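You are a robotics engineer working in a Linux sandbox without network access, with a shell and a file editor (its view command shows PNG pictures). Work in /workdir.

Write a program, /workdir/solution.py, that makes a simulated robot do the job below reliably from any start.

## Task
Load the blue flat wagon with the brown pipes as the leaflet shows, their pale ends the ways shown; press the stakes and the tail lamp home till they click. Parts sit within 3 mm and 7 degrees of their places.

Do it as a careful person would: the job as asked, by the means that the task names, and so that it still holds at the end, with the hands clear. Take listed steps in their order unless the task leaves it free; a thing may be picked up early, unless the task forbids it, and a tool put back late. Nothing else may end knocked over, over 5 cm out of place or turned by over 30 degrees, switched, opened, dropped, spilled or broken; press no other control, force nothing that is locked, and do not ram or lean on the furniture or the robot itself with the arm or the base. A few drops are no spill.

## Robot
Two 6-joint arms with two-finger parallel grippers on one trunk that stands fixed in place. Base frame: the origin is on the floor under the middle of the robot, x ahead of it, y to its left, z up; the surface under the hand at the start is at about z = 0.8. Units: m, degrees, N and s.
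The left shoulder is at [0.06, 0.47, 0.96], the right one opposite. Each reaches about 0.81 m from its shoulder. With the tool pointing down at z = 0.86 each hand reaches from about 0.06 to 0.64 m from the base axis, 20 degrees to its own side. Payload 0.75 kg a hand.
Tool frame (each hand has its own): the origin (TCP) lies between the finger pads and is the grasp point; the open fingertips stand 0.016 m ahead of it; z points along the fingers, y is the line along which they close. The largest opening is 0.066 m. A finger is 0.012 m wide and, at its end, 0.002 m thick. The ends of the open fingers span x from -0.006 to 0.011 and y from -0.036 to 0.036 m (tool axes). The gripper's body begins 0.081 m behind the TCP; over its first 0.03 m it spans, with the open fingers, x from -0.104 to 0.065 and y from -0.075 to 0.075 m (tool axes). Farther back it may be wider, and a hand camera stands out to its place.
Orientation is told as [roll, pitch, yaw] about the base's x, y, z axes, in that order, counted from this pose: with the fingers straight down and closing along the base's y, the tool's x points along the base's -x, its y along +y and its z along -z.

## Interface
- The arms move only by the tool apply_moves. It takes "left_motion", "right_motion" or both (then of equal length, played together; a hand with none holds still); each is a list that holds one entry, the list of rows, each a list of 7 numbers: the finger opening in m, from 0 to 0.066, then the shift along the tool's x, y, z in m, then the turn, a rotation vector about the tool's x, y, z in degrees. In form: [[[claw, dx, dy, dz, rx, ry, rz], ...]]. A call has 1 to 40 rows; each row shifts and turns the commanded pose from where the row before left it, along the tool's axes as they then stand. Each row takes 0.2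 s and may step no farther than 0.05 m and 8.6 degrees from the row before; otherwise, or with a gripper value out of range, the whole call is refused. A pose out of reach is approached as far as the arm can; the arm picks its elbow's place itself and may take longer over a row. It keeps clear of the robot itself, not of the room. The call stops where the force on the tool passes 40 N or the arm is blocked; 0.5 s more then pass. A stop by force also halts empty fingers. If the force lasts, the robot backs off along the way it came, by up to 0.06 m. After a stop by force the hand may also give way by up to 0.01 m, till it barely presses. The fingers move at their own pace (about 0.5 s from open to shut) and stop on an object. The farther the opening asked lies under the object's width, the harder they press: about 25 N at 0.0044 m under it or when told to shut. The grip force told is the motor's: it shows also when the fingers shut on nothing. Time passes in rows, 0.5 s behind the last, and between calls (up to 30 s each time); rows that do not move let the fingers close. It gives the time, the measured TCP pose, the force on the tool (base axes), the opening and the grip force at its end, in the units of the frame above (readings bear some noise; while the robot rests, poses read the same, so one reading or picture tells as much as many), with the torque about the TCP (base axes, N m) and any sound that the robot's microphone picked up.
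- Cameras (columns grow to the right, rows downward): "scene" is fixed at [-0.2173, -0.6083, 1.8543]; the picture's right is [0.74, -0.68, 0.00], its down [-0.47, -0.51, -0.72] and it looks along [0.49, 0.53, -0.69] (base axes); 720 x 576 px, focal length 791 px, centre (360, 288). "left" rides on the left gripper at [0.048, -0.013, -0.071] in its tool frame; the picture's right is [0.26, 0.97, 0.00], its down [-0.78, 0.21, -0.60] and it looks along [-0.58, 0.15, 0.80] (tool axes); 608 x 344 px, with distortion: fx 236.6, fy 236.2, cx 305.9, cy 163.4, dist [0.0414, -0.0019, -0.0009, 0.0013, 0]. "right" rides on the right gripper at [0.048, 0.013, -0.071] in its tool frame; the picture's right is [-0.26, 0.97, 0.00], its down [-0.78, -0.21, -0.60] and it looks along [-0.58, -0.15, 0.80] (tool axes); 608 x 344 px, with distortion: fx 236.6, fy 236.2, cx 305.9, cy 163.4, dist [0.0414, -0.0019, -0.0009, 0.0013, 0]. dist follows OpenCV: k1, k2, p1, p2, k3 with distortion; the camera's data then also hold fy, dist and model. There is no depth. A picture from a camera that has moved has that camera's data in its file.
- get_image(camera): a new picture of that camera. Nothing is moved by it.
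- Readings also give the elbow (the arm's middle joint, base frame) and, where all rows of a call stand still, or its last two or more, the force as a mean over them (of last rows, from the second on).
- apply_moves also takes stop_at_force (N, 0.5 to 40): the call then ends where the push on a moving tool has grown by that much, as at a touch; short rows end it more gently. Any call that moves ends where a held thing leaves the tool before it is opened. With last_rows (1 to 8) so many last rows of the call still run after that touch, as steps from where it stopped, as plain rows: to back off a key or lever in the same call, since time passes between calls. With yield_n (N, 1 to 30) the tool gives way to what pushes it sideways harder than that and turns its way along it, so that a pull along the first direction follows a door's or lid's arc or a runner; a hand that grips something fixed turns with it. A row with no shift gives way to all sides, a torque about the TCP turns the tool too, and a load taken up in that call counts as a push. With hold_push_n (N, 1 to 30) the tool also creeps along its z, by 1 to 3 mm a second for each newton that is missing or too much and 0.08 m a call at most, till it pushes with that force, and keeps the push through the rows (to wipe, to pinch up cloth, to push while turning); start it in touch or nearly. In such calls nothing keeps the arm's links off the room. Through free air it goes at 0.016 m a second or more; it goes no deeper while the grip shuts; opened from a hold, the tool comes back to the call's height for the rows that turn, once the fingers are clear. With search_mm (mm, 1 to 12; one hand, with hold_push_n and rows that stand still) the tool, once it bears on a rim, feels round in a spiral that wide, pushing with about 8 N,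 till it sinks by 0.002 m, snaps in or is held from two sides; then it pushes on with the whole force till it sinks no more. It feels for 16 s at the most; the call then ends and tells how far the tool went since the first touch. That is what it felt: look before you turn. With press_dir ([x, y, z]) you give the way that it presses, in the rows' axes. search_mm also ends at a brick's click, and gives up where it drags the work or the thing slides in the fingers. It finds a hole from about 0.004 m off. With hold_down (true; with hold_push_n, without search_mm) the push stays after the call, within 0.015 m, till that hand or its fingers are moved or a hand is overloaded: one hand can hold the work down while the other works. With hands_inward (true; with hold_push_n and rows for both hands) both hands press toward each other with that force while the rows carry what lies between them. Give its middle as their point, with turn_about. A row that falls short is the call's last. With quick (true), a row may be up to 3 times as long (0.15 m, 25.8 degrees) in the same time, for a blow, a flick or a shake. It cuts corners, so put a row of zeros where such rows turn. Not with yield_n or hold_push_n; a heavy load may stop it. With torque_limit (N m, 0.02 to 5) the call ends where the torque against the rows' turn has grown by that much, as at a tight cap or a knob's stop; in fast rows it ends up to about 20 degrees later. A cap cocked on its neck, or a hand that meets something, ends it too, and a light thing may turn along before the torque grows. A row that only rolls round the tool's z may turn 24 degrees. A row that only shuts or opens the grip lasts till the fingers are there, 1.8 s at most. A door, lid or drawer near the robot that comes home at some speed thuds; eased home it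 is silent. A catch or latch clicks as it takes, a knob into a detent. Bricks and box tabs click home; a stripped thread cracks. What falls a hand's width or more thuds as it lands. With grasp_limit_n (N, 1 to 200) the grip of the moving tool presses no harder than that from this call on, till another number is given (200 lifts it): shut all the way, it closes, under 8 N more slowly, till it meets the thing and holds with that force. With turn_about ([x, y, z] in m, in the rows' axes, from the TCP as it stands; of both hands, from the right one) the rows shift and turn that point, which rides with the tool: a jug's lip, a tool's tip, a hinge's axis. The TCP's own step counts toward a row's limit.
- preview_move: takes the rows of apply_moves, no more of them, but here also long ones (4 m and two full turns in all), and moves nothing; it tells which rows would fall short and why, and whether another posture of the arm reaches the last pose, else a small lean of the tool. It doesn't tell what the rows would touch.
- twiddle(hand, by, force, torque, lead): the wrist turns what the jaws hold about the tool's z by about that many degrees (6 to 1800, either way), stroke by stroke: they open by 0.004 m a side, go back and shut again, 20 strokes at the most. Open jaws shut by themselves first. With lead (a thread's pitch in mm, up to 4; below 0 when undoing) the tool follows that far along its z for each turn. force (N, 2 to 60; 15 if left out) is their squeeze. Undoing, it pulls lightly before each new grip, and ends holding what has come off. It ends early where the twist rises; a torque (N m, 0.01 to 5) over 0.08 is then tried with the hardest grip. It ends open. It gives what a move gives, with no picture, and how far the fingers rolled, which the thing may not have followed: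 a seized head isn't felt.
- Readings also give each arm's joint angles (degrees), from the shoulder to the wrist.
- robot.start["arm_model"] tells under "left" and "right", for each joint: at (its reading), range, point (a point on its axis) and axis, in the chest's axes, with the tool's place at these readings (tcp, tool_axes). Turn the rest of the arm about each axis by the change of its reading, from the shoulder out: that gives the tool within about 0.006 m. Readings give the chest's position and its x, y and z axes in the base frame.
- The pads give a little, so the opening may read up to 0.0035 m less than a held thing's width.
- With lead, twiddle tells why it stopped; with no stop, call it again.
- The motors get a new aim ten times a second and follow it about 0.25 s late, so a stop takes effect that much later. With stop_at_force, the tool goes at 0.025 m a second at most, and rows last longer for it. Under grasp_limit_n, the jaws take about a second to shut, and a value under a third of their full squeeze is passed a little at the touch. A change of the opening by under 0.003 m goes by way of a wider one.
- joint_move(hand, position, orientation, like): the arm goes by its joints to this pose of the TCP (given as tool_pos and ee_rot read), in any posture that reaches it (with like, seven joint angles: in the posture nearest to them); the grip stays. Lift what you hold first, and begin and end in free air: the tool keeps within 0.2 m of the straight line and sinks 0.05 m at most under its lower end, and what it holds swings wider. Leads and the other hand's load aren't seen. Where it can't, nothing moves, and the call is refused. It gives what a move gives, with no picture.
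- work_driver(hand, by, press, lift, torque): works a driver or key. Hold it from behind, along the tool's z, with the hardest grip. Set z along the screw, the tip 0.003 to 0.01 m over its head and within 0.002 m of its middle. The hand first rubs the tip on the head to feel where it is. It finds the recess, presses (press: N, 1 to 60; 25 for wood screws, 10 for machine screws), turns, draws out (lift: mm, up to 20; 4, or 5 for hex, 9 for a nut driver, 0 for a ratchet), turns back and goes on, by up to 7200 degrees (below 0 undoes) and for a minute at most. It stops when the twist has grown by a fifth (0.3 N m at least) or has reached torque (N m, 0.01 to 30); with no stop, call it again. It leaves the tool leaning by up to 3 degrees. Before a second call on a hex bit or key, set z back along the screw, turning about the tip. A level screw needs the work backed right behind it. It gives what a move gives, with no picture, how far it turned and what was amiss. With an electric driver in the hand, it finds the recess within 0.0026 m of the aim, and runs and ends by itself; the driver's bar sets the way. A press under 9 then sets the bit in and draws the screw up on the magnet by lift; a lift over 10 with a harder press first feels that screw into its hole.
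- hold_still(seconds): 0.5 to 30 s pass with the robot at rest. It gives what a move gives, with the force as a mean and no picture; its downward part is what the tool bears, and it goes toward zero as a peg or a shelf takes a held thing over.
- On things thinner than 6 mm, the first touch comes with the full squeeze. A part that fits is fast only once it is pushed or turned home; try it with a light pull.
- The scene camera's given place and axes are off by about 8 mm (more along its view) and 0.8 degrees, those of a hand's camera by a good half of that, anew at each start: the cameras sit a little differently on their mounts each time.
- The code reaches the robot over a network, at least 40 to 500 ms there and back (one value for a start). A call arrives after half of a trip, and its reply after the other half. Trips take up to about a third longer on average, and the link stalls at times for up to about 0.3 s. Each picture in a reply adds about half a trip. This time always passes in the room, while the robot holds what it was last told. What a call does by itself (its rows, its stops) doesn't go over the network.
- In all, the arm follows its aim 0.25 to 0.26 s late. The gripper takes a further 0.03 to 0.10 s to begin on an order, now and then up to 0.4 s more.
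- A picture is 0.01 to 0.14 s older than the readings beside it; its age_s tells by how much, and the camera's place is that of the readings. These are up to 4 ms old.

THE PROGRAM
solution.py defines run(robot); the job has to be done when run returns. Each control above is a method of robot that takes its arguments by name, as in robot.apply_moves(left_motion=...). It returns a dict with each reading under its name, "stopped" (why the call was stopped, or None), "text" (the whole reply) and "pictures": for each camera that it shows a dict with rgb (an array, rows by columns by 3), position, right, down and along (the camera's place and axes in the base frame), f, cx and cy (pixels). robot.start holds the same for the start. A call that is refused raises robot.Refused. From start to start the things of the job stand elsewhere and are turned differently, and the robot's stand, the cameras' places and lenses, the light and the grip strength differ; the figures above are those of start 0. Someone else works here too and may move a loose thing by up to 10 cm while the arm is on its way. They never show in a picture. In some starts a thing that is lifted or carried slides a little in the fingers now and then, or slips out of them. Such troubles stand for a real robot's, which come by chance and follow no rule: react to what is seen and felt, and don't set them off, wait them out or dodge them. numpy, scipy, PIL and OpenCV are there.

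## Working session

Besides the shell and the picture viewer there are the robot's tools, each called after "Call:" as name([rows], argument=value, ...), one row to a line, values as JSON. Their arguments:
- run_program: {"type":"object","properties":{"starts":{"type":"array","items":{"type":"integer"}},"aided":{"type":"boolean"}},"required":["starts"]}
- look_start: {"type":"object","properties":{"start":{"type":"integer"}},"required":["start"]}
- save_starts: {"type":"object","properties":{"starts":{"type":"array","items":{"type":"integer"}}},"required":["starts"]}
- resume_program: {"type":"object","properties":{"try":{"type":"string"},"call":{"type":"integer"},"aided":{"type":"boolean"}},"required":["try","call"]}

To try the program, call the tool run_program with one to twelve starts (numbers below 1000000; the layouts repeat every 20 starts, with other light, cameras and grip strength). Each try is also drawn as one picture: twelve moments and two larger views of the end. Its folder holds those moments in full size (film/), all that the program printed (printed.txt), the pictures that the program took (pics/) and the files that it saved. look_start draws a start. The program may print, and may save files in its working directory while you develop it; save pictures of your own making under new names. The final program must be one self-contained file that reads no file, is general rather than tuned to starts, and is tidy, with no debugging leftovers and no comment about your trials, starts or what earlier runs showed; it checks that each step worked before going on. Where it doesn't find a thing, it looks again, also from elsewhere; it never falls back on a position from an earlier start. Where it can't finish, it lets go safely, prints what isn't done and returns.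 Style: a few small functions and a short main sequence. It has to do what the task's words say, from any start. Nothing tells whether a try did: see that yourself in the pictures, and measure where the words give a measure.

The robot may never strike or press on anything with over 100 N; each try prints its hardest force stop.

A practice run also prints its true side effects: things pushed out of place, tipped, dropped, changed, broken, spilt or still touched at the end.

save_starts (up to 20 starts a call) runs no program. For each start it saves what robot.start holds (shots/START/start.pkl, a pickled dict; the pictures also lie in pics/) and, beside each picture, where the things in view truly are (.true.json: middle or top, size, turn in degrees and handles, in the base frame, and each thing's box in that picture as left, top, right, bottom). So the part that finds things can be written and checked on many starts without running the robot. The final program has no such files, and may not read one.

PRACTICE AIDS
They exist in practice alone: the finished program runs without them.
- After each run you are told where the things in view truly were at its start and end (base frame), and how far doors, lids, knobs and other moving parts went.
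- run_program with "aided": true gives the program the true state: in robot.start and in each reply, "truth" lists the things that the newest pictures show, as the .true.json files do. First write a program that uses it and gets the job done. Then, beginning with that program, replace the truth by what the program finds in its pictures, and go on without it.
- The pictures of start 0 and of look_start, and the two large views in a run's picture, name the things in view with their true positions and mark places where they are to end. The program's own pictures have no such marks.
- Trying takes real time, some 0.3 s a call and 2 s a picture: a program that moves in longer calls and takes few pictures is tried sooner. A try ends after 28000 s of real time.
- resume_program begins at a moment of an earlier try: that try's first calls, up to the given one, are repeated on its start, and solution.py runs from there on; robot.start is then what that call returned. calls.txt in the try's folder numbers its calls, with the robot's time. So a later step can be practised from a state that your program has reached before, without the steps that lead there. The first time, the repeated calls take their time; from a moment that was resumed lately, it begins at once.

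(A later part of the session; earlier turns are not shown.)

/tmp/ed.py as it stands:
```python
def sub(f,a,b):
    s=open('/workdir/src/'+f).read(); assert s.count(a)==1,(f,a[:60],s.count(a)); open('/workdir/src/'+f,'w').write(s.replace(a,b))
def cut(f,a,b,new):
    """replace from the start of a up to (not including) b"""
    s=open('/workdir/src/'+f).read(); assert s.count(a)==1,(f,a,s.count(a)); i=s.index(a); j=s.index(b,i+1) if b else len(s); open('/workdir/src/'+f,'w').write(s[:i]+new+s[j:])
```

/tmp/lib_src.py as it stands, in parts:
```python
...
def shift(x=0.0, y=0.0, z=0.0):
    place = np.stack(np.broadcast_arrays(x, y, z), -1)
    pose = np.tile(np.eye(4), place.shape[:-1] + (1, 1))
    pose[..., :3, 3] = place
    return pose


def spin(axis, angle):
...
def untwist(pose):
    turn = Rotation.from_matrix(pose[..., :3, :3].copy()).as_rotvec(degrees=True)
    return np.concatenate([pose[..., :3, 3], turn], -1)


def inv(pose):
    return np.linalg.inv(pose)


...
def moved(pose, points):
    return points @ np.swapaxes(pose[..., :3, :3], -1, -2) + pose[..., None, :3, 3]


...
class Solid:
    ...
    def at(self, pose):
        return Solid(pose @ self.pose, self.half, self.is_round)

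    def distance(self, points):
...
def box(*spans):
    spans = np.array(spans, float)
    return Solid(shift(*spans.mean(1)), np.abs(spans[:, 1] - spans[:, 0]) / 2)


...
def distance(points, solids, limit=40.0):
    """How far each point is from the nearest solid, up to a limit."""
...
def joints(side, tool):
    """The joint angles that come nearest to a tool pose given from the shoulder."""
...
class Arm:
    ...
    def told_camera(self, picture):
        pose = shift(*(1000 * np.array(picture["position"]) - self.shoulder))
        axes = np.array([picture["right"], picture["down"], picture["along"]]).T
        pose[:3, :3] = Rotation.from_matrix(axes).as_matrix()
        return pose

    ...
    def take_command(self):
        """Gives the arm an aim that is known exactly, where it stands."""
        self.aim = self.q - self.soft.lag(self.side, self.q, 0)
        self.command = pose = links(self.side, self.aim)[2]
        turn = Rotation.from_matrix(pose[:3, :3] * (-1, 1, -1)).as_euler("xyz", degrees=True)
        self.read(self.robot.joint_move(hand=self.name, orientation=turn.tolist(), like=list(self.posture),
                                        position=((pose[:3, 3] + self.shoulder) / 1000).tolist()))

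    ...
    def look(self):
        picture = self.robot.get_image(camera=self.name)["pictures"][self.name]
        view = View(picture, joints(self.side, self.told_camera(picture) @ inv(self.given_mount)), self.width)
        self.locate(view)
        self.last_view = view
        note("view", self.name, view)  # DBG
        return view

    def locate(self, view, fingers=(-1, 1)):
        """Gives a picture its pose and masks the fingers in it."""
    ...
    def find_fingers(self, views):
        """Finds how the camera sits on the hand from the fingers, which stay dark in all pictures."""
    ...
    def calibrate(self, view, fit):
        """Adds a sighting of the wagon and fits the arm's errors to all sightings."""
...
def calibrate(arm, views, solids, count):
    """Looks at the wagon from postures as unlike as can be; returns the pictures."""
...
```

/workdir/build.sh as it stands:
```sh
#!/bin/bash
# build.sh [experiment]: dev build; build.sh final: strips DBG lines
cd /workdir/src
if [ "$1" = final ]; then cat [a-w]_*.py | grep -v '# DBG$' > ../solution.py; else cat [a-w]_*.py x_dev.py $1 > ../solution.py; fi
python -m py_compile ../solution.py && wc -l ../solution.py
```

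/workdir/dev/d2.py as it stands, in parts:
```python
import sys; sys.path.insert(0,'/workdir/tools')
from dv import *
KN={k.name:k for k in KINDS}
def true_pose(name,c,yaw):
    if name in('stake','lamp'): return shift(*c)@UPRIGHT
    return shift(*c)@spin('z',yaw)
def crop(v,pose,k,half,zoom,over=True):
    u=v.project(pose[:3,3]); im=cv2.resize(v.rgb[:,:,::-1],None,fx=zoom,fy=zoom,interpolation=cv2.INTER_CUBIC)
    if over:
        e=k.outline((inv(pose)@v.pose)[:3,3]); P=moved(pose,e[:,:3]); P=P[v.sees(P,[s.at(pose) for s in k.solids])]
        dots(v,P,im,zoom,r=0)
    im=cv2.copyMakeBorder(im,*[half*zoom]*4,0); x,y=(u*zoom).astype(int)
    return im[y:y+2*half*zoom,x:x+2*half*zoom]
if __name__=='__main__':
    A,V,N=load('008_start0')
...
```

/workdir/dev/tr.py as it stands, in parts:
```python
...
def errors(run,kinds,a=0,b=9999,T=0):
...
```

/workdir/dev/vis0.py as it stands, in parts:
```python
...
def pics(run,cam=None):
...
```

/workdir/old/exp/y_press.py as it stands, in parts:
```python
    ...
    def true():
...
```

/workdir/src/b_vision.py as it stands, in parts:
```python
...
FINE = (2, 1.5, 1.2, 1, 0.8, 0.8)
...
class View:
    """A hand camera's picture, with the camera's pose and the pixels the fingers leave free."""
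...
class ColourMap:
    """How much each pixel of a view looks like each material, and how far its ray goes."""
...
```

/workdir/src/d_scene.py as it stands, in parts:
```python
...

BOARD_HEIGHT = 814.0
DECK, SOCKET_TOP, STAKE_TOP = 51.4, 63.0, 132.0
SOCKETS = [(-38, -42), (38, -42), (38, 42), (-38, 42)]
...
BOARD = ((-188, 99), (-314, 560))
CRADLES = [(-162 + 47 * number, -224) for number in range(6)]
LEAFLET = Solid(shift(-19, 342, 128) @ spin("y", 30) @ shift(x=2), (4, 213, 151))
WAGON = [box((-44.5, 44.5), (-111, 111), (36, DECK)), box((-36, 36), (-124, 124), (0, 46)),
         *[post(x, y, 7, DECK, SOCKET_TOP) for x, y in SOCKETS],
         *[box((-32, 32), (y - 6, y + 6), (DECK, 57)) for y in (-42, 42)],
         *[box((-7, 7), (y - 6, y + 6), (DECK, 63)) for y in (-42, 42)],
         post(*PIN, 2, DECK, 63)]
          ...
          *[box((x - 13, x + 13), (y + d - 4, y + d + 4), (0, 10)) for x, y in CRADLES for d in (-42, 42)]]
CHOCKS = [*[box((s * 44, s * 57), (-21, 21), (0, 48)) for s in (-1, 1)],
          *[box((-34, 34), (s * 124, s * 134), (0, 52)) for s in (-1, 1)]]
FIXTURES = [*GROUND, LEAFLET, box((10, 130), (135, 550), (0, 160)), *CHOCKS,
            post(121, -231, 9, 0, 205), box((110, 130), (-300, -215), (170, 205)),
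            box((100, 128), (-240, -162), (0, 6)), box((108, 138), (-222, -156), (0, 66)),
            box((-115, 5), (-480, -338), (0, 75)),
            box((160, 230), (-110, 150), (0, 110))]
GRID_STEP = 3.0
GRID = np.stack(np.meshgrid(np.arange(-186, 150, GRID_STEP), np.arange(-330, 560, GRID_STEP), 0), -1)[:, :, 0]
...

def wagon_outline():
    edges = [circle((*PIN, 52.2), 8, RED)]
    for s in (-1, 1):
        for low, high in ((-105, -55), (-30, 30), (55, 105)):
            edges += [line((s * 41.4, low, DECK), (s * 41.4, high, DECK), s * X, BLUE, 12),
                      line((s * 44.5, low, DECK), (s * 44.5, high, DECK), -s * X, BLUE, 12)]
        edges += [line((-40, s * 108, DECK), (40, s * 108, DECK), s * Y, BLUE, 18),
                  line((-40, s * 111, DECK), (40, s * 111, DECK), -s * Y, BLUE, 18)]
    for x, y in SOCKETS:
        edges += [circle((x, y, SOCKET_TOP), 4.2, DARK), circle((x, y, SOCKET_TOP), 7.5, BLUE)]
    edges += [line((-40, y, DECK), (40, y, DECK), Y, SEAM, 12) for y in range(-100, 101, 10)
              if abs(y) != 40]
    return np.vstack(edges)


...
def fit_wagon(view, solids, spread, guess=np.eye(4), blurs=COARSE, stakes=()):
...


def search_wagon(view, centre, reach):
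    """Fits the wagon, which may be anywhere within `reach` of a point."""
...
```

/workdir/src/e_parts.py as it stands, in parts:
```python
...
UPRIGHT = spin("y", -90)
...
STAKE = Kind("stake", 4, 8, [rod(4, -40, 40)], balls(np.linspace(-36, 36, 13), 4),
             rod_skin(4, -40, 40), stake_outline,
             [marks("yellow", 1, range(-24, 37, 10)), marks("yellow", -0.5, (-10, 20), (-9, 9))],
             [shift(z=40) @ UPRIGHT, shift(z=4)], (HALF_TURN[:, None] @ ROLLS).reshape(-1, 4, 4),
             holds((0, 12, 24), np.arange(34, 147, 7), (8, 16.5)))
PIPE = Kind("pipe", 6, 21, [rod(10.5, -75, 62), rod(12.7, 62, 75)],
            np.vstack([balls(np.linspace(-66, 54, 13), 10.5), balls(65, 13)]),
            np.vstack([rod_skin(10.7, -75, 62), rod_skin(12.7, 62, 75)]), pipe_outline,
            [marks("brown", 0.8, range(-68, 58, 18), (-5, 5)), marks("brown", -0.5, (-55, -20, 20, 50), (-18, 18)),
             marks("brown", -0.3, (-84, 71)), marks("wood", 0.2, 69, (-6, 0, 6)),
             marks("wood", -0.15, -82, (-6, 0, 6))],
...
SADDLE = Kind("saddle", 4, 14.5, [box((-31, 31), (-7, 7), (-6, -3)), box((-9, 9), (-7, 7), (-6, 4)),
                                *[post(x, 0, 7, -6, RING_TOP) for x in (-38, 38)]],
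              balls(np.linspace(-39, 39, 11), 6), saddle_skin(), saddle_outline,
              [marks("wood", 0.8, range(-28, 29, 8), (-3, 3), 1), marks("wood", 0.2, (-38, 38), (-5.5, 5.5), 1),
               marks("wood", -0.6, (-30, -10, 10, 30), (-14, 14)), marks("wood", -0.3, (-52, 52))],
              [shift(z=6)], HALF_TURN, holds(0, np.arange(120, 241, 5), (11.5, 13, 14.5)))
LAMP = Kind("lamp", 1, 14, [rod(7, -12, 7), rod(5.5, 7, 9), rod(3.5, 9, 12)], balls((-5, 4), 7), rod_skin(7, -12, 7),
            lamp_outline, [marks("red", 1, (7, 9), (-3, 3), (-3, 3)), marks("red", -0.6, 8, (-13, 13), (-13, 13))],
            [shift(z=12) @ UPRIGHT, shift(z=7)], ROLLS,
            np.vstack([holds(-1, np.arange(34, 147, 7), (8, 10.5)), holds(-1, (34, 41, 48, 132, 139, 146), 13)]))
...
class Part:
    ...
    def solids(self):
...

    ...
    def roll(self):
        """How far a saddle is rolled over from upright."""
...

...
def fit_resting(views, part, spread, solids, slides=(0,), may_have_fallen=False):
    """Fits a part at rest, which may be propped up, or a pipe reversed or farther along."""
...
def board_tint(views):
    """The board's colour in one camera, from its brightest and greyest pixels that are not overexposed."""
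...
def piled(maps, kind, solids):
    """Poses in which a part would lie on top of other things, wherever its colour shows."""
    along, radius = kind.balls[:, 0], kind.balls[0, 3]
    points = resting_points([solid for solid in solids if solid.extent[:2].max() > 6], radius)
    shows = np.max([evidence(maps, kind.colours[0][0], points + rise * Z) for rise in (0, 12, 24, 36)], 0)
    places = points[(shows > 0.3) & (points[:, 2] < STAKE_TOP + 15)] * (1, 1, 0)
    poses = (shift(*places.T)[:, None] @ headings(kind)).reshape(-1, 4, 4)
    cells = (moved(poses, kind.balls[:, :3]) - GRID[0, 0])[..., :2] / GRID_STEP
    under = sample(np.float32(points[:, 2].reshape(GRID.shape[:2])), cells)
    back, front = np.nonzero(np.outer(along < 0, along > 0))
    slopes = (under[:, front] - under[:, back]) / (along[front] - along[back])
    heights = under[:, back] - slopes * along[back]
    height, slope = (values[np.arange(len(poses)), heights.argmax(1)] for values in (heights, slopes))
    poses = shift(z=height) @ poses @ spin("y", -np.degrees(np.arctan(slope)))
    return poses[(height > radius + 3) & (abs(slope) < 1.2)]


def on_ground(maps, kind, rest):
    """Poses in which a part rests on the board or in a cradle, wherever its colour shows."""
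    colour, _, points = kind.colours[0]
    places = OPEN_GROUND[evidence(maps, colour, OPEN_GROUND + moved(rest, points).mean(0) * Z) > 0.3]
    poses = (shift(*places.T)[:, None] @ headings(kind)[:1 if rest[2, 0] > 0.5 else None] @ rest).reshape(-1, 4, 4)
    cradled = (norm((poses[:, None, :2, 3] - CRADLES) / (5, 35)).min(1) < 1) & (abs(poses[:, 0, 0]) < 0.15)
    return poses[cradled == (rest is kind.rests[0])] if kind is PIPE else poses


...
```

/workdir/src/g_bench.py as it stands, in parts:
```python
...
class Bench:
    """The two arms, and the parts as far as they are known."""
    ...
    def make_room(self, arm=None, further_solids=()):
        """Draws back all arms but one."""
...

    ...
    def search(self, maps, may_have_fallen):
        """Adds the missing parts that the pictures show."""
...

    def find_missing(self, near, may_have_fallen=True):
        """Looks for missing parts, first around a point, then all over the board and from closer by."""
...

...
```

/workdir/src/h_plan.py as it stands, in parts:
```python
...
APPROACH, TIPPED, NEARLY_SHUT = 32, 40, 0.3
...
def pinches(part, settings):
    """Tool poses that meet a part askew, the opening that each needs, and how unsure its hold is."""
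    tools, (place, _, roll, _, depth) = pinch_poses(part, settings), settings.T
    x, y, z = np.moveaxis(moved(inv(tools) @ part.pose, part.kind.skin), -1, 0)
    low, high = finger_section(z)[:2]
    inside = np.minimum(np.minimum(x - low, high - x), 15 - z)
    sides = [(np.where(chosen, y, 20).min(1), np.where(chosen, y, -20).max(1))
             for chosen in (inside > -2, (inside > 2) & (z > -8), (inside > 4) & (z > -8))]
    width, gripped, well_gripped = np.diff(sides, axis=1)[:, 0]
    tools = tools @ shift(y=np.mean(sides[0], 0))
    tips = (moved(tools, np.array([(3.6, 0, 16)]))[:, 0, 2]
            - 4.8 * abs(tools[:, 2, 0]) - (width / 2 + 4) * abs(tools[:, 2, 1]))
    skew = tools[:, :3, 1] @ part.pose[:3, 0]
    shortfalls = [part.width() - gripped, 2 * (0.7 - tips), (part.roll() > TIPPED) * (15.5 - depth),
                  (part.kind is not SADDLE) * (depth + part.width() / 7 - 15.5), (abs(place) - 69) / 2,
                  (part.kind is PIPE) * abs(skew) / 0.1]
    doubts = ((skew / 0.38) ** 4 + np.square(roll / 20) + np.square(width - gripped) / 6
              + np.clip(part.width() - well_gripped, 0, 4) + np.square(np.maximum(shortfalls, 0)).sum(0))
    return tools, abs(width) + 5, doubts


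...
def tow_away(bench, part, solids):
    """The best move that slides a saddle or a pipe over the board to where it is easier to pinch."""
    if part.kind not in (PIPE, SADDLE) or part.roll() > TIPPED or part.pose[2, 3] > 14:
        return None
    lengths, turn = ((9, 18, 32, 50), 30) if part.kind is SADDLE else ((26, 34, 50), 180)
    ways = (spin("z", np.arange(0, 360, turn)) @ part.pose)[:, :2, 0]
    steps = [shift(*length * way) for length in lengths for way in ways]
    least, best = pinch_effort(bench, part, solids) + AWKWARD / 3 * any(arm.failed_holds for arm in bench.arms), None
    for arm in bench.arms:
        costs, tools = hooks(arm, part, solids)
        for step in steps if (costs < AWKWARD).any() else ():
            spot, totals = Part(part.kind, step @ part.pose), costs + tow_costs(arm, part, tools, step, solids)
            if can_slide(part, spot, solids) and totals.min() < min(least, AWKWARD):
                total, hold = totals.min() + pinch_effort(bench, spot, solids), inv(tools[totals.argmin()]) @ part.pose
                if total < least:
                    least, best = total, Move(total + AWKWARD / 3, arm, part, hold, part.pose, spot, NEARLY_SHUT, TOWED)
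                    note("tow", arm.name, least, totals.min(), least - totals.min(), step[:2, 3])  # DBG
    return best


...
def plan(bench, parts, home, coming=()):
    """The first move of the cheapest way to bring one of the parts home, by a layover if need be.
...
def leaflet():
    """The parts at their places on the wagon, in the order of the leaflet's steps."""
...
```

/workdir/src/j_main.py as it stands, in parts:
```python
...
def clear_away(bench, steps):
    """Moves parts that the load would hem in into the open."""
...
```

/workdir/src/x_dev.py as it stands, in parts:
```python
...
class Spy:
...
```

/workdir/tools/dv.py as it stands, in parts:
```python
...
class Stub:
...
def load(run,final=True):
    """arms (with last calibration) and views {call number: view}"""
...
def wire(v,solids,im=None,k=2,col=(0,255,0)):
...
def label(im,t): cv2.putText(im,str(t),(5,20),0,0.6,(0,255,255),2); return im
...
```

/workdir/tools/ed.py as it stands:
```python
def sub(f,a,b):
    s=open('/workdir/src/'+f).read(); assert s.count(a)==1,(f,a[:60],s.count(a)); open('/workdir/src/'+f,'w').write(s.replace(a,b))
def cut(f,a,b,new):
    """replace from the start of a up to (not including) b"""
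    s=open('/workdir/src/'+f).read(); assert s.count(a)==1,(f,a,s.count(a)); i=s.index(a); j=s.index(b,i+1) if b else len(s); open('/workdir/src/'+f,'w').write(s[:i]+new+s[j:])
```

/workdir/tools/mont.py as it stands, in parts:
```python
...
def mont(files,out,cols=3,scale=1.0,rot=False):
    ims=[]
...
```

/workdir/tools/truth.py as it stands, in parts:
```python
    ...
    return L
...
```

View /tmp/a.png

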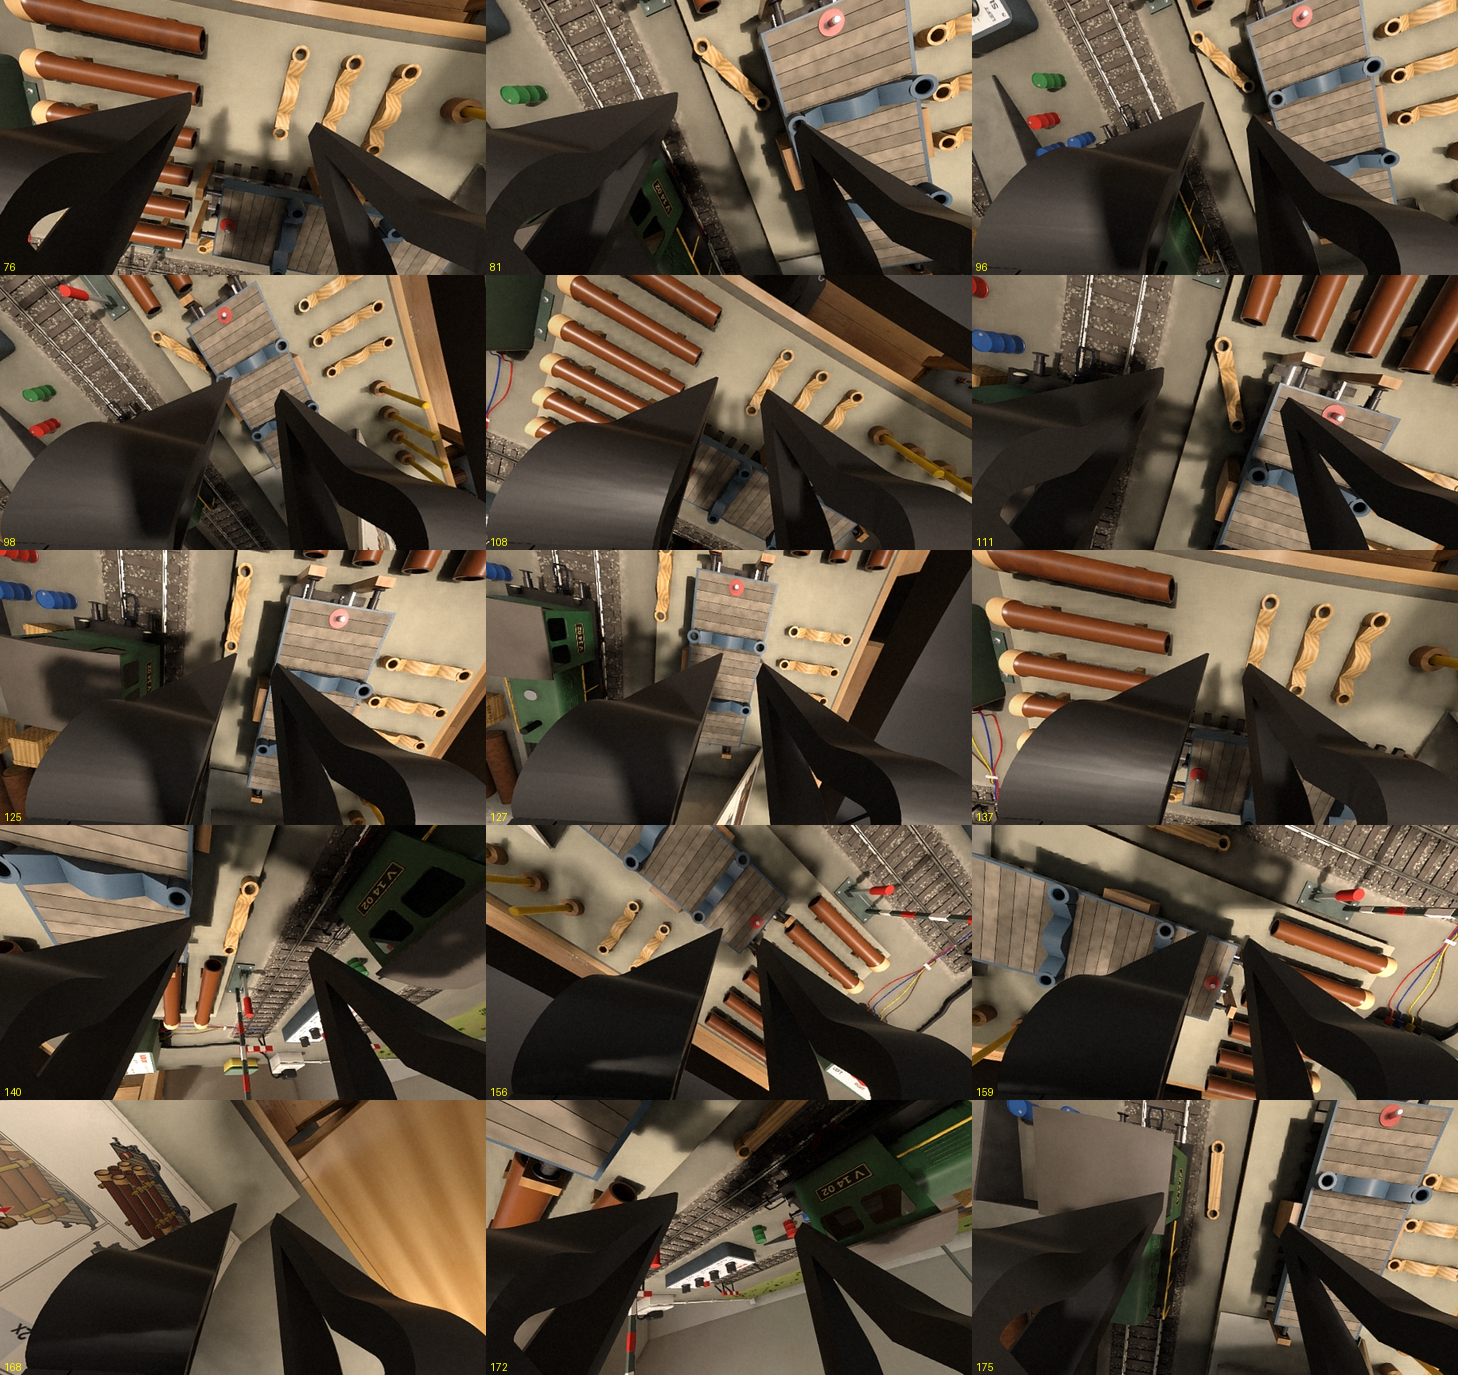

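```bash
cd /workdir; cat dev/h12.py; cat runs/048_start274/pics/175_left.json; ls old | tr '\n' ' '; ls shots | head -30 | tr '\n' ' '; grep -n "GROUND\|BOARD\b\|BOARD\[" src/*.py | cut -c1-170
```

```text
import sys; sys.path.insert(0,'/workdir/tools'); sys.path.insert(0,'/workdir/dev')
import dv
from d2 import *
for run in sys.argv[1:]:
    A,V,N=load(run); last=0; old=[]
    for r in N:
        if r[0]=='view': last=r[2]['n']
        if r[0]=='found': break
    old=[r for r in N if r[0]=='found'][:15]
    vs=[v for n,v in V.items() if n<=last]
    tint={h:board_tint([v for v in vs if v.arm==h]) for h in A}
    sat=[np.mean([(v.rgb[...,0]>246).mean() for v in vs if v.arm==h]) for h in A]
    got=[]; dv.note=lambda k,*a: got.append(a) if k=='found' else None
    b=Bench(Stub(int(run.split('start')[1])%20)); b.search([ColourMap(v,tint[v.arm],b.solids()) for v in vs],False)
    f=lambda L,i:' '.join('%s %.2f'%(k.name[:2],min([r[i+4] for r in L if r[i]==k.name] or [0])) for k in KINDS)
    print(run,len(b.loose),len(got),'sat',np.round(sat,2),'old',f(old,1),'| new',f(got,0),'share %.2f'%min(r[5] for r in got),flush=True)
{"position": [0.5604, 0.1275, 1.0413], "right": [-0.9881, -0.1508, -0.029], "down": [-0.1533, 0.9574, 0.2449], "along": [-0.0091, 0.2464, -0.9691], "f": 236.6, "cx": 305.9, "cy": 163.4, "fy": 236.2, "dist": [0.0414, -0.0019, -0.0009, 0.0013, 0], "model": "radial", "age_s": 0.116}e4.py e5.py e6.py exp solution_036_dev.py solution_046_dev.py solution_047_dev.py solution_048_final.py src_013 src_018 src_025 src_027 src_036 src_047 src_1224a 0 1 10 11 12 13 14 15 16 17 18 19 2 3 4 5 6 7 8 9 src/d_scene.py:7:BOARD = ((-188, 99), (-314, 560))
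src/d_scene.py:15:GROUND = [box((-230, 900), (-900, 900), (-100, 0)),
src/d_scene.py:19:FIXTURES = [*GROUND, LEAFLET, box((10, 130), (135, 550), (0, 160)), *CHOCKS,
src/d_scene.py:26:OPEN_GROUND = GRID[distance(GRID + 5 * Z, FIXTURES + WAGON) > 0]
src/e_parts.py:238:    points = np.stack(combinations(*[np.arange(*span, 8) for span in BOARD], 0), -1)
src/e_parts.py:281:    places = OPEN_GROUND[evidence(maps, colour, OPEN_GROUND + moved(rest, points).mean(0) * Z) > 0.3]
src/h_plan.py:98:    gaps = (distance(centres, [solid for solid in solids if solid not in GROUND]) - kind.balls[:, 3]).min(1)
src/h_plan.py:99:    free = (gaps > 10) & (centres[..., 0] - kind.balls[:, 3] > BOARD[0][0]).all(1)
src/h_plan.py:152:    grazed = {GROUND[0]: GROUND[0].at(shift(z=-4)), LEAFLET: LEAFLET.at(shift(y=7))}
src/h_plan.py:217:    gaps = (distance(balls[..., :3], [solid for solid in solids if solid is not GROUND[0]]) - balls[..., 3]).min(1)
src/h_plan.py:218:    return gaps.min() > min(gaps[0] - 0.5, 0) and BOARD[0][0] + 12 < spot.pose[0, 3] < BOARD[0][1] - 12
src/h_plan.py:225:        is_wrong = tips[:, 0] + max(step[0, 3], 0) > BOARD[0][1] - 4
src/i_handle.py:136:    tool, balls, things = arm.tool(), arm.load_balls(), [solid for solid in solids if solid not in GROUND]
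src/i_handle.py:318:    gaps = clearance(arm, np.nan_to_num(q), [solid for solid in bench.solids() if solid not in GROUND])
src/i_handle.py:330:    names = ["brown", "yellow", "red"] + ["wood"] * int(distance(points, GROUND[1:]).min() > 5)
```

```bash
cd /workdir; cat dev/dv.py | head -30; cat dev/d2.py | head -50; ls old/exp; grep -n "def calibrate" -A22 src/f_motion.py | grep DBG; python - <<'E'
import json
d=json.load(open('/workdir/shots/14/pics/000_scene.true.json'))
for t in (d if isinstance(d,list) else d.get('things',d)):
    s=json.dumps(t)
    if any(k in s for k in ('track','loco','board','signal','rail')): print(s[:260])
E
```

```text
import sys; sys.path.insert(0,'/workdir/tools')
from dv import *
KN={k.name:k for k in KINDS}
def true_pose(name,c,yaw):
    if name in('stake','lamp'): return shift(*c)@UPRIGHT
    return shift(*c)@spin('z',yaw)
def crop(v,pose,k,half,zoom,over=True):
    u=v.project(pose[:3,3]); im=cv2.resize(v.rgb[:,:,::-1],None,fx=zoom,fy=zoom,interpolation=cv2.INTER_CUBIC)
    if over:
        e=k.outline((inv(pose)@v.pose)[:3,3]); P=moved(pose,e[:,:3]); P=P[v.sees(P,[s.at(pose) for s in k.solids])]
        dots(v,P,im,zoom,r=0)
    im=cv2.copyMakeBorder(im,*[half*zoom]*4,0); x,y=(u*zoom).astype(int)
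    return im[y:y+2*half*zoom,x:x+2*half*zoom]
if __name__=='__main__':
    A,V,N=load('008_start0')
    mont([label(cv2.resize(V[n].rgb[:,:,::-1],None,fx=1,fy=1),n) for n in (25,27,29,31,33,37,123,125,127)],'/tmp/a.png',3)
y_c.py
y_d.py
y_dig.py
y_odd.py
y_peek.py
y_press.py
y_res.py
y_s68.py
y_s69.py
y_s86.py
y_spiral.py
158-            note("wagon", untwist(fit.pose), fit.support, fit.share)  # DBGcat: dev/dv.py: No such file or directory
```

```bash
cd /workdir; cat tools/dv.py; cat old/exp/y_res.py; cat old/exp/y_dig.py; sed -n 140,163p src/f_motion.py
```

```text
import sys,pickle,glob,os,time
sys.path.insert(0,'/workdir/tools')
from mont import mont
src=''.join(open(f).read() for f in sorted(glob.glob('/workdir/src/[a-w]_*.py')))
def note(*a): pass
exec(compile(src,'/tmp/lib_src.py','exec')); open('/tmp/lib_src.py','w').write(src)
np.set_printoptions(suppress=True,linewidth=200,precision=2)
Wm={0:(.492,.096),1:(.492,.096),4:(.492,.096),6:(.492,.096),7:(.492,.096),12:(.492,.096),18:(.492,.096),2:(.542,.146),15:(.542,.146),3:(.442,.096),5:(.442,.096),9:(.442,.096),10:(.442,.096),16:(.442,.096),8:(.542,.196),11:(.592,.096),13:(.542,.096),14:(.442,.146),19:(.442,.146),17:(.492,.146)}
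def origin(s): return np.r_[Wm[s%20],.814]*1000
def notes(run):
    out=[]; f=open(f'/workdir/runs/{run}/notes.pkl','rb')
    while True:
        try: out.append(pickle.load(f))
        except EOFError: return out
class Stub:
    def __init__(s,n): s.start=pickle.load(open(f'/workdir/shots/{n%20}/start.pkl','rb'))
def mkview(d):
    v=View(d,d['q'],d['width']); v.pose=d['pose']; v.n=d['n']; v.truth=d['truth']; return v
def load(run,final=True):
    """arms (with last calibration) and views {call number: view}"""
    s=int(run.split('start')[1]); A={h:Arm(Stub(s),h) for h in('left','right')}; V={}; N=notes(run)
    for r in N:
        if r[0]=='calibrated': A[r[1]].errors=r[2]
        if r[0]=='mount': A[r[1]].mount=r[2]
        if r[0]=='view':
            v=mkview(r[2]); v.arm=r[1]; V[v.n]=v; v.pose0=v.pose
    for v in V.values():
        A[v.arm].locate(v)
        if not final: v.pose=v.pose0
    return A,V,N
def dots(v,pts,im=None,k=2,col=(0,255,0),r=1):
    if im is None: im=cv2.resize(v.rgb[:,:,::-1],None,fx=k,fy=k,interpolation=cv2.INTER_CUBIC)
    for u in v.project(np.reshape(pts,(-1,3))):
        if abs(u).max()<3000: cv2.circle(im,tuple(((u+.5)*k-.5).round().astype(int).tolist()),r,col,-1)
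    return im
def wire(v,solids,im=None,k=2,col=(0,255,0)):
    if im is None: im=cv2.resize(v.rgb[:,:,::-1],None,fx=k,fy=k,interpolation=cv2.INTER_CUBIC)
    for s in solids:
        L=[]; t=np.linspace(-1,1,24)
        if s.is_round:
            for z in(-1,1): L.append(np.c_[np.cos(t*np.pi),np.sin(t*np.pi),t*0+z])
            for a,b in((1,0),(0,1),(-1,0),(0,-1)): L.append(np.c_[t*0+a,t*0+b,t])
        else:
            for i in range(3):
                for a in(-1,1):
                    for b in(-1,1): L.append(np.roll(np.c_[t,t*0+a,t*0+b],i,1))
        for l in L:
            P=moved(s.pose,l*s.half); c=(P-v.pose[:3,3])@v.pose[:3,:3]; P=P[(c[:,2]>10)&(norm(c[:,:2])<2*c[:,2])]
            if len(P)>1: cv2.polylines(im,[((v.project(P)+.5)*k-.5).round().astype(np.int32)],False,col,1)
    return im
def label(im,t): cv2.putText(im,str(t),(5,20),0,0.6,(0,255,255),2); return im
from truth import things
def true_parts(s,L=None):
    out=[]
    for t in (L or things(s%20)):
        k=t['name'].split()[-1]
        if k in('pipe','stake','saddle','lamp') and 'centre' in t: out.append((k,np.array(t['centre'])*1000-origin(s),t['yaw']+90*(k=='saddle'),t))
    return out
CAL = {'left': {'errors': [-493.5899964913073, 269.89147634447204, 147.5790619210474, 1.354666400759064, 0.40977821454118857, -0.35311788877075145, -4.8452349015180465, -2.7482865745584206, -1.8331899561724367, -0.4260861192027647, 0.47362018092496144, 1.1308325323585433, -0.021270208460962746, 0.031345199469106744, 0.07333970290852602], 'mount': [[0.24976823891723743, -0.7798342601468253, -0.5739985657903989, 54.830381811352424], [0.9683024400959157, 0.19962685357218227, 0.1501316217096388, -10.123945125210284], [-0.0024922544968966286, -0.593302322626605, 0.8049758646278776, -78.54823988130524], [0.0, 0.0, 0.0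, 1.0]], 'tint': [0.05956554412841797, 0.15454959869384766]}, 'right': {'errors': [-478.5493545021448, -661.7539284762305, 143.2500803442756, 0.6129525378726807, -0.4810875205637457, 0.3137667217490857, -2.078369786374439, 0.8953626901714573, 3.70594106515938, -0.20653330642647053, -0.36929430769141697, -0.33141699961673127, 0.043369583232550565, -0.10119132654713008, 0.14823767844419364], 'mount': [[-0.26345388384213053, -0.7749859495161555, -0.5744465415868039, 52.08807830800079], [0.9646557837143259, -0.21509855406714415, -0.15222296470875704, 14.314010413723054], [-0.005591961641212698, -0.5942469100388881, 0.804263227975914, -76.61806605833928], [0.0, 0.0, 0.0, 1.0]], 'tint': [0.0980982780456543, 0.16192054748535156]}}

def resumed(robot):
    robot.start = dict(robot.start); pics = {}
    for name in ("left", "right"):
        r = robot.get_image(camera=name); pics.update(r["pictures"])
    robot.start.update(r); robot.start["pictures"] = pics
    bench = Bench(robot)
    for arm in bench.arms:
        for k, v in CAL[arm.name].items(): setattr(arm, k, np.array(v))
        arm.take_command(); arm.look()
    return bench

LAMP_AT = (-131.8, -31.3)
class Done(Exception): pass
def feed_in(arm, aim, gate, seat):
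    goal = aim()
    for k, (x, y) in enumerate([(0, 0), (0, 0), (1.5, 0), (0, 1.5), (-1.5, 0), (0, -1.5), (1.5, 1.5), (-1.5, 1.5), (-1.5, -1.5), (1.5, -1.5), (-2.5, 0), (0, 2.5), (2.5, 0), (0, -2.5)]):
        lower(arm, goal, gate + 7, step=3, touching=False)
        goal = aim()
        a = lower(arm, shift(x, y) @ goal, gate + 4, gate - 0.5, step=1.2) + (x, y, 0)
        b = lower(arm, shift(x, y) @ goal, gate - 8, step=1.2) + (x, y, 0)
        c = rub(arm, shift(x, y) @ goal, gate - 8) + (x, y, 0) if b[2] > gate - 3.5 else b
        print(x, y, a.round(1), b.round(1), c.round(1), arm.has_clicked, flush=True)
        if arm.has_clicked: raise Done
    raise Done
def run(robot):
    robot = Spy(robot)
    bench, steps = resumed(robot), leaflet()
    bench.loaded = steps[:-1]; bench.loose = [Part(LAMP, shift(*LAMP_AT, 12) @ UPRIGHT)]
    try: bring_home(bench, steps[-1])
    except Done: pass

def run(robot):
    robot = Spy(robot)
    bench, steps = Bench(robot), leaflet()
    bench.get_bearings()
    clear_away(bench, steps)
    bench.make_room()
    print(round(robot.t), robot.n, round(time.process_time()))


def calibrate(arm, views, solids, count):
    """Looks at the wagon from postures as unlike as can be; returns the pictures."""
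    for number in range(count):
        ranges = (300,) if number == 0 else (220, 280) if number < 3 else (150, 200, 260)
        q, tilt = viewpoints(arm, (0, -15, DECK), ranges, solids, 27 if number < 3 else 20)
        if not len(q):
            continue
        used = np.array([sighting[0] for sighting in arm.sightings])
        novelty = norm((q[:, None] - used) * (3, 1.5, 1, 1, 1, 0.6)).min(1)
        choice = np.argmax(np.minimum(novelty, 25 + 20 * number) - 0.8 * tilt - 0.1 * norm(q - arm.q))
        travel(arm, q[choice], solids, 20)
        view = arm.look()
        views.append(view)
        fit = search_wagon(view, (0, 0), 36) if number < 3 else fit_wagon(view, WAGON, (5, 5, 5, 2, 2, 2))
        if fit:
            fit = fit_wagon(view, WAGON + [LEAFLET], (20, 20, 20, 5, 5, 5), fit.pose, FINE)
            note("wagon", untwist(fit.pose), fit.support, fit.share)  # DBG
            if fit.support > 60 and fit.share > 0.35:
                arm.calibrate(view, fit)
    return views
```

```bash
cd /workdir; cat > dev/r274.py <<'E'
import sys,json; sys.path.insert(0,'/workdir/tools')
from dv import *
RUN='/workdir/runs/048_start274/pics/'
def pic(n):
    f=glob.glob(RUN+'%03d_*.png'%n); f=[x for x in f if 'scene' not in x]
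    return [(x[:-4].split('_')[-1],dict(json.load(open(x[:-4]+'.json')),rgb=cv2.imread(x)[:,:,::-1].copy())) for x in f]
def mk(arm,n,width=66):
    p=dict(pic(n))[arm.name]
    v=View(p,joints(arm.side,arm.told_camera(p)@inv(arm.given_mount)),width); arm.locate(v); v.n=n; arm.last_view=v; return v
def setup():
    st=Stub(14); b=Bench(st)
    p=dict(pic(0))
    if os.path.exists('/tmp/cal274.pkl'):
        C=pickle.load(open('/tmp/cal274.pkl','rb'))
        for a in b.arms:
            for k,v in C[a.name].items(): setattr(a,k,v)
        return b
    C={}
    for a,ns,known in((b.left,(5,7,10,12,15,18,20,23,27,30),None),(b.right,(48,50,53,55,58,62,64,67),1)):
        vs=[mk(a,n) for n in ns[:2]]; print(a.find_fingers(vs))
        for v in vs[::-1]:
            a.locate(v); fit=search_wagon(v,(500,100),250) if known is None else search_wagon(v,-(b.left.errors[:2]-b.left.shoulder[:2]),70)
            if fit:
                a.errors[:2]-=fit.pose[:2,3]; seen=inv(v.pose)@fit.pose; a.locate(v); fit.pose=v.pose@seen; a.calibrate(v,fit); break
        for k,n in enumerate(ns[2:]):
            v=mk(a,n); vs.append(v); fit=search_wagon(v,(0,0),36) if k<3 else fit_wagon(v,WAGON,(5,5,5,2,2,2))
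            if fit:
                fit=fit_wagon(v,WAGON+[LEAFLET],(20,20,20,5,5,5),fit.pose,FINE); print(n,untwist(fit.pose),round(fit.share,2))
                if fit.support>60 and fit.share>.35: a.calibrate(v,fit)
        for v in vs: a.locate(v)
        a.tint=board_tint(vs); C[a.name]={k:getattr(a,k) for k in('errors','mount','tint')}
    pickle.dump(C,open('/tmp/cal274.pkl','wb')); return b
if __name__=='__main__':
    b=setup(); ims=[]
    true=Part(SADDLE,shift(129,-27,-8)@spin('z',-82)@spin('x',180))
    extra=[box((99,99),(-300,300),(-14,0)),box((145,250),(-300,300),(-14,-14)),FIXTURES[-1]]
    for n in(159,175,187,202):
        v=mk(b.left,n,66 if n in(175,202) else 20); im=wire(v,extra,k=1.5); ims.append(label(wire(v,true.solids(),im,k=1.5,col=(0,0,255)),n))
    mont(ims,'/tmp/a.png',2)
E
time python dev/r274.py
```

```text
True
10 [ 1.03 -1.15  1.73 -0.06  0.08 -0.16] 0.67
12 [ 0.17  0.1   0.11  0.   -0.28 -0.11] 0.67
15 [ 0.53 -0.47 -0.22 -0.06 -0.22  0.12] 0.63
18 [-0.31 -0.11  0.14  0.23 -0.08  0.1 ] 0.67
20 [ 0.18 -0.05  0.1   0.1  -0.22  0.11] 0.68
23 [-0.47  0.24 -0.32  0.07 -0.02  0.25] 0.6
27 [ 0.26 -0.49  0.43  0.08 -0.23 -0.02] 0.59
30 [-0.39 -0.01  0.01  0.05 -0.08 -0.1 ] 0.63
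True
53 [-1.74 -0.21 -2.84 -0.28 -0.69 -0.26] 0.65
55 [-0.93 -1.42 -1.15 -0.25 -0.19  0.13] 0.64
58 [-0.63  0.59  0.56 -0.03  0.03  0.09] 0.61
62 [-0.03 -0.75 -0.11  0.08  0.14 -0.03] 0.68
64 [-0.18  0.27  1.23 -0.   -0.13  0.1 ] 0.56
67 [-0.21  0.89  0.52  0.02  0.03 -0.02] 0.56
real	0m22.940s
user	0m21.887s
sys	0m0.791s
```

View /tmp/a.png

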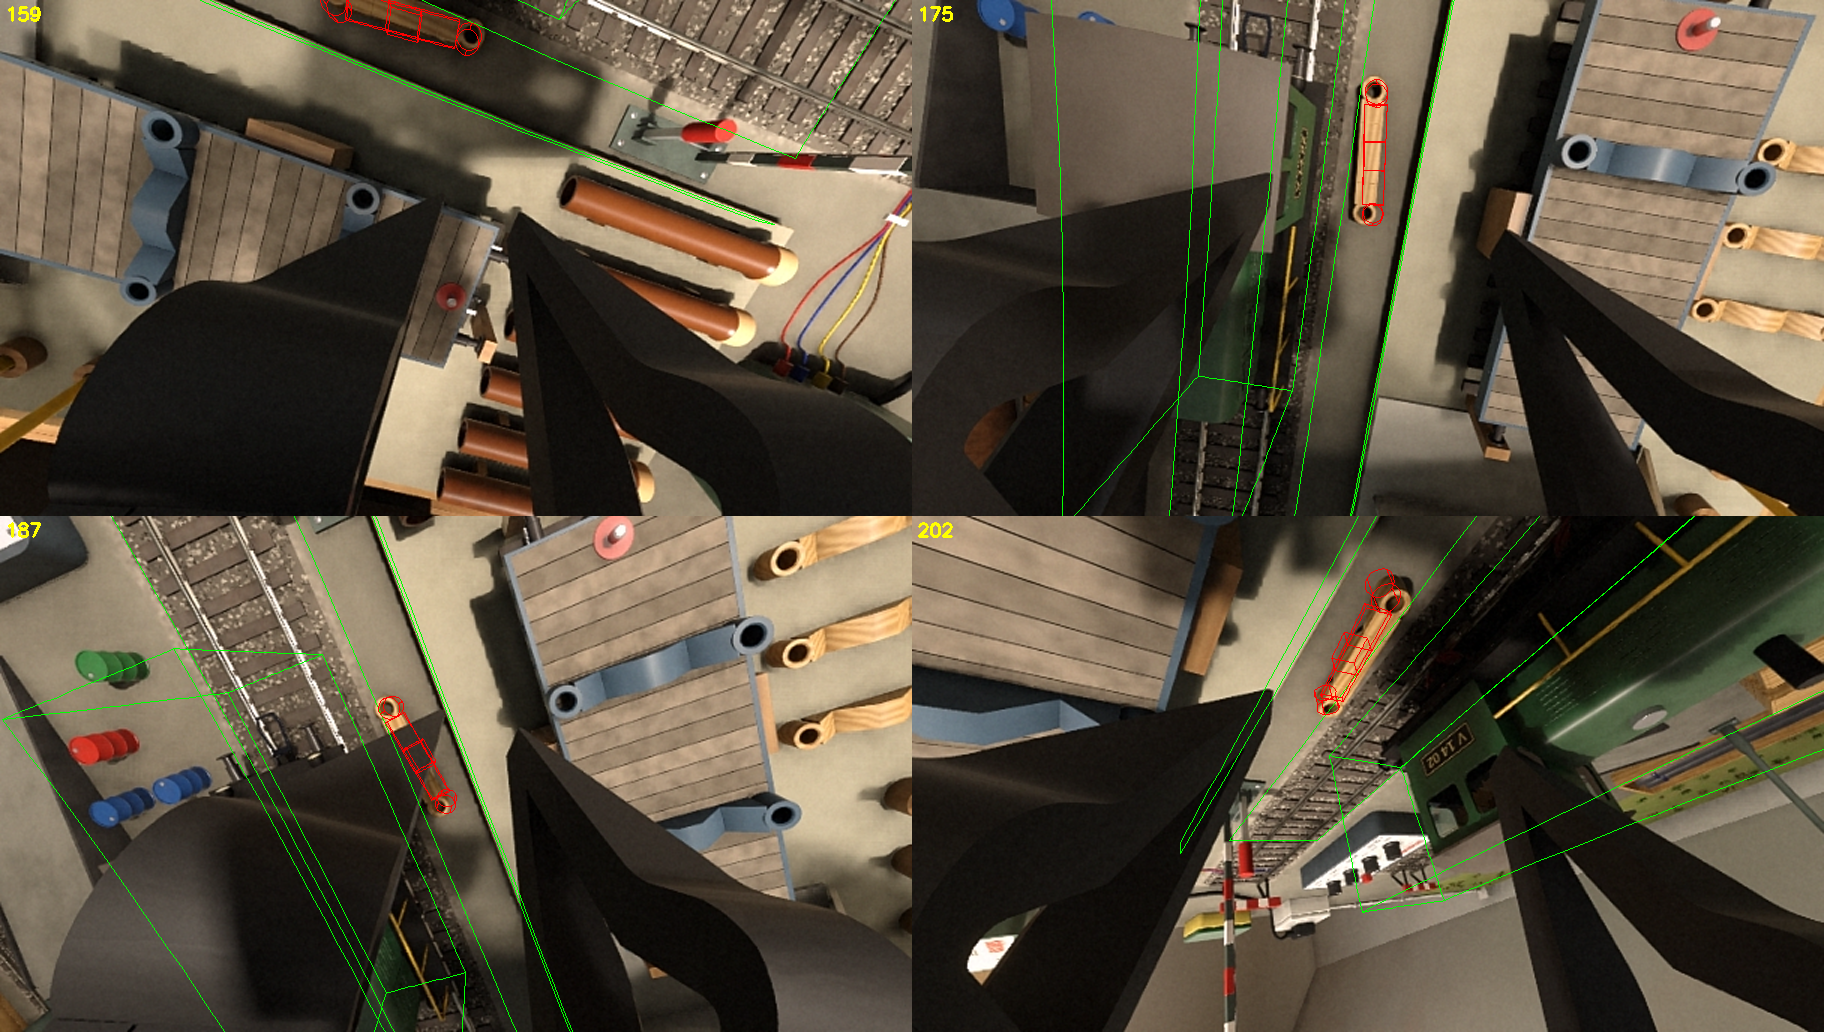

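```bash
cd /workdir; cp -r src old/src_048; python - <<'E'
import sys
sys.path.insert(0,'/workdir/tools')
from ed import *
sub('d_scene.py','BOARD_HEIGHT = 814.0\n','BOARD_HEIGHT, TABLE = 814.0, -14.0\n')
cut('d_scene.py','GROUND = [box((-230, 900)','CHOCKS = ','''FLOOR = [box((-230, 99), (-900, 900), (-100, 0)), box((99, 900), (-900, 900), (-100, TABLE)),
         box((148, 260), (-900, 900), (-100, 0))]  # the board, the table behind it and the track on that
CRADLE_BLOCKS = [box((x - 13, x + 13), (y + d - 4, y + d + 4), (0, 10)) for x, y in CRADLES for d in (-42, 42)]
GROUND = FLOOR + CRADLE_BLOCKS
''')
sub('d_scene.py','box((100, 128), (-240, -162), (0, 6)), box((108, 138), (-222, -156), (0, 66)),','box((100, 128), (-240, -162), (TABLE, 6)), box((108, 138), (-222, -156), (0, 66)),')
cut('d_scene.py','GRID_STEP = 3.0','def wagon_outline','''

def floor_level(x):
    return TABLE * (x > BOARD[0][1] + 3)


GRID_STEP = 3.0
GRID = np.stack(np.meshgrid(np.arange(-186, 150, GRID_STEP), np.arange(-330, 560, GRID_STEP), 0), -1)[:, :, 0]
GRID[..., 2] = floor_level(GRID[..., 0])
OPEN_GROUND = GRID[distance(GRID + 5 * Z, FIXTURES + WAGON) > 0]


''')
sub('e_parts.py','return poses[(height > radius + 3) & (abs(slope) < 1.2)]','return poses[(height > floor_level(poses[:, 0, 3]) + radius + 3) & (abs(slope) < 1.2)]')
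sub('e_parts.py','rests on the board or in a cradle,','rests on the board, the table or a cradle,')
sub('h_plan.py','tips = (moved(tools, np.array([(3.6, 0, 16)]))[:, 0, 2]\n','tips = (moved(tools, np.array([(3.6, 0, 16)]))[:, 0, 2] - floor_level(part.pose[0, 3])\n')
sub('h_plan.py','grazed = {GROUND[0]: GROUND[0].at(shift(z=-4)), LEAFLET: LEAFLET.at(shift(y=7))}','grazed = {LEAFLET: LEAFLET.at(shift(y=7)), **{solid: solid.at(shift(z=-4)) for solid in FLOOR}}')
sub('h_plan.py','if solid is not GROUND[0]]','if solid not in FLOOR]')
sub('h_plan.py','part.roll() > TIPPED or part.pose[2, 3] > 14:','part.roll() > TIPPED or not 0 < part.pose[2, 3] < 14:')
sub('i_handle.py','distance(points, GROUND[1:])','distance(points, CRADLE_BLOCKS)')
E
cat > dev/r274b.py <<'E'
from r274 import *
import dv
dv.note=lambda k,*a: print(k,*[np.round(x,2) if isinstance(x,(float,np.ndarray,list)) else x for x in a]) if k in('found','rolls','pinch','plan','propped') else None
b=setup(); L,R=b.arms
others=[Part(SADDLE,shift(-128,y,6)) for y in(33,-15,-63)]+[Part(PIPE,shift(x,y-1,16)@spin('z',-90)) for x,y in CRADLES]+[Part(STAKE,shift(-142,92+46*i,40)@UPRIGHT) for i in range(4)]+[Part(LAMP,shift(-132,369,12)@UPRIGHT)]
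for ns in([(L,156),(L,159),(L,161),(R,164)],[(L,187),(L,189),(L,191),(R,194)],[(L,214),(L,216),(L,218),(L,220)]):
    b.loose=list(others); t=time.time()
    b.search([ColourMap(mk(a,n,20),a.tint,b.solids()) for a,n in ns],True)
    p=b.loose[-1]; print(p.kind.name,p.pose[:3,3],p.pose[:3,0],p.roll(),time.time()-t,flush=True)
p=Part(SADDLE,shift(129,-27,-8)@spin('z',-82)@spin('x',180)); b.loose=others+[p]
for n in(175,202,227):
    f=fit_resting([mk(L,n)],p,(2.5,2.5,.7,.7,.7,2.5),b.solids(p)); print(n,f.pose[:3,3],f.share,f.seen)
steps=leaflet(); t=time.time(); m=plan(b,[p],steps[11],steps[:11]); print(time.time()-t,m.cost,m.opening); print(m.source@inv(m.hold)); print(m.target.pose)
E
cd dev; time python r274b.py
```

```text
rolls [42.01 31.28 25.26 74.95] [0.5  0.51 0.48 0.66]
found saddle [133.18 -27.71  -8.7 ] [-0.09  1.    0.  ] 179.81 0.88 0.66 1.0
saddle [133.18 -27.71  -8.7 ] [-0.09  1.    0.  ] 179.81379777767452 2.1023244857788086
rolls [ 79.9   47.66  45.83 123.78] [0.54 0.51 0.51 0.68]
found saddle [133.22 -27.08  -8.97] [-0.09  1.    0.  ] 179.71 0.93 0.68 1.0
saddle [133.22 -27.08  -8.97] [-0.09  1.    0.  ] 179.71066435621577 1.8624789714813232
rolls [ 77.87  41.    34.94 101.73] [0.58 0.5  0.47 0.66]
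propped saddle [-0.06  0.34  0.2  -5.13 -0.18 -0.05] 5.04 5.04
found saddle [133.32 -27.59  -8.22] [-0.08  1.   -0.  ] 179.75 0.94 0.66 0.99
saddle [133.32 -27.59  -8.22] [-0.08  1.   -0.  ] 179.747900337139 2.0877883434295654
175 [132.59 -27.7   -8.17] 0.7440667706529798 1.0
202 [133.08 -27.55  -7.65] 0.6704636463834386 1.0
227 [132.8  -27.32  -7.73] 0.6553883764667784 1.0
pinch left 24.35 6.2 [-40.9  123.82 -13.44  16.57  16.37] 21.88 25.06 -8.27
pinch right 1000.0 0.0 [ 30.99  97.79  -0.   -67.39  17.27] 19.97 -0.21 25.57
plan saddle left askew 37.86 False [-42.19   3.93  -7.88] [129. -27.  -8.] [-156.   500.     9.5] [0.41 0.88 0.25]
7.929509162902832 33.864792735280915 21.897337786436445
[[  0.47  -0.81   0.34 114.85]
 [ -0.84  -0.53  -0.09  17.93]
 [  0.26  -0.25  -0.93   6.47]
 [  0.     0.     0.     1.  ]]
[[  -0.5     0.5    -0.71 -156.  ]
 [   0.87    0.29   -0.41  500.  ]
 [   0.     -0.82   -0.57    9.5 ]
 [   0.      0.      0.      1.  ]]
real	0m14.897s
user	0m14.424s
sys	0m1.264s
```

```bash
cd /workdir; python - <<'E'
import pickle
C=pickle.load(open('/tmp/cal274.pkl','rb'))
s='CAL = %r\n'%{h:{k:v.tolist() for k,v in d.items()} for h,d in C.items()}
s+='''
def run(robot):
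    robot = Spy(robot)
    robot.start = dict(robot.start); pics = {}
    for name in ("left", "right"):
        r = robot.get_image(camera=name); pics.update(r["pictures"])
    robot.start.update(r); robot.start["pictures"] = pics
    bench, steps = Bench(robot), leaflet()
    for arm in bench.arms:
        for k, v in CAL[arm.name].items(): setattr(arm, k, np.array(v))
        arm.take_command(); arm.look()
    bench.loose = [Part(SADDLE,shift(-128,y,6)) for y in(33,-15,-63)]+[Part(PIPE,shift(x,y-1,16)@spin('z',-90)) for x,y in CRADLES]+[Part(STAKE,shift(-142,92+46*i,40)@UPRIGHT) for i in range(4)]+[Part(LAMP,shift(-132,369,12)@UPRIGHT)]
    bench.find_missing(np.array((80, -50)))
    inner = make_move
    def limited(bench, move):
        if robot.t > 900: raise KeyboardInterrupt
        inner(bench, move)
    globals()["make_move"] = limited
    try: clear_away(bench, steps)
    except KeyboardInterrupt: print("cut")
    bench.make_room()
    print(round(robot.t), robot.n, [(p.pose[:3, 3].round(), round(p.roll())) for p in bench.loose if p.kind is SADDLE])
'''
open('src/y_off.py','w').write(s)
E
./build.sh y_off.py
```

```text
2138 ../solution.py
```

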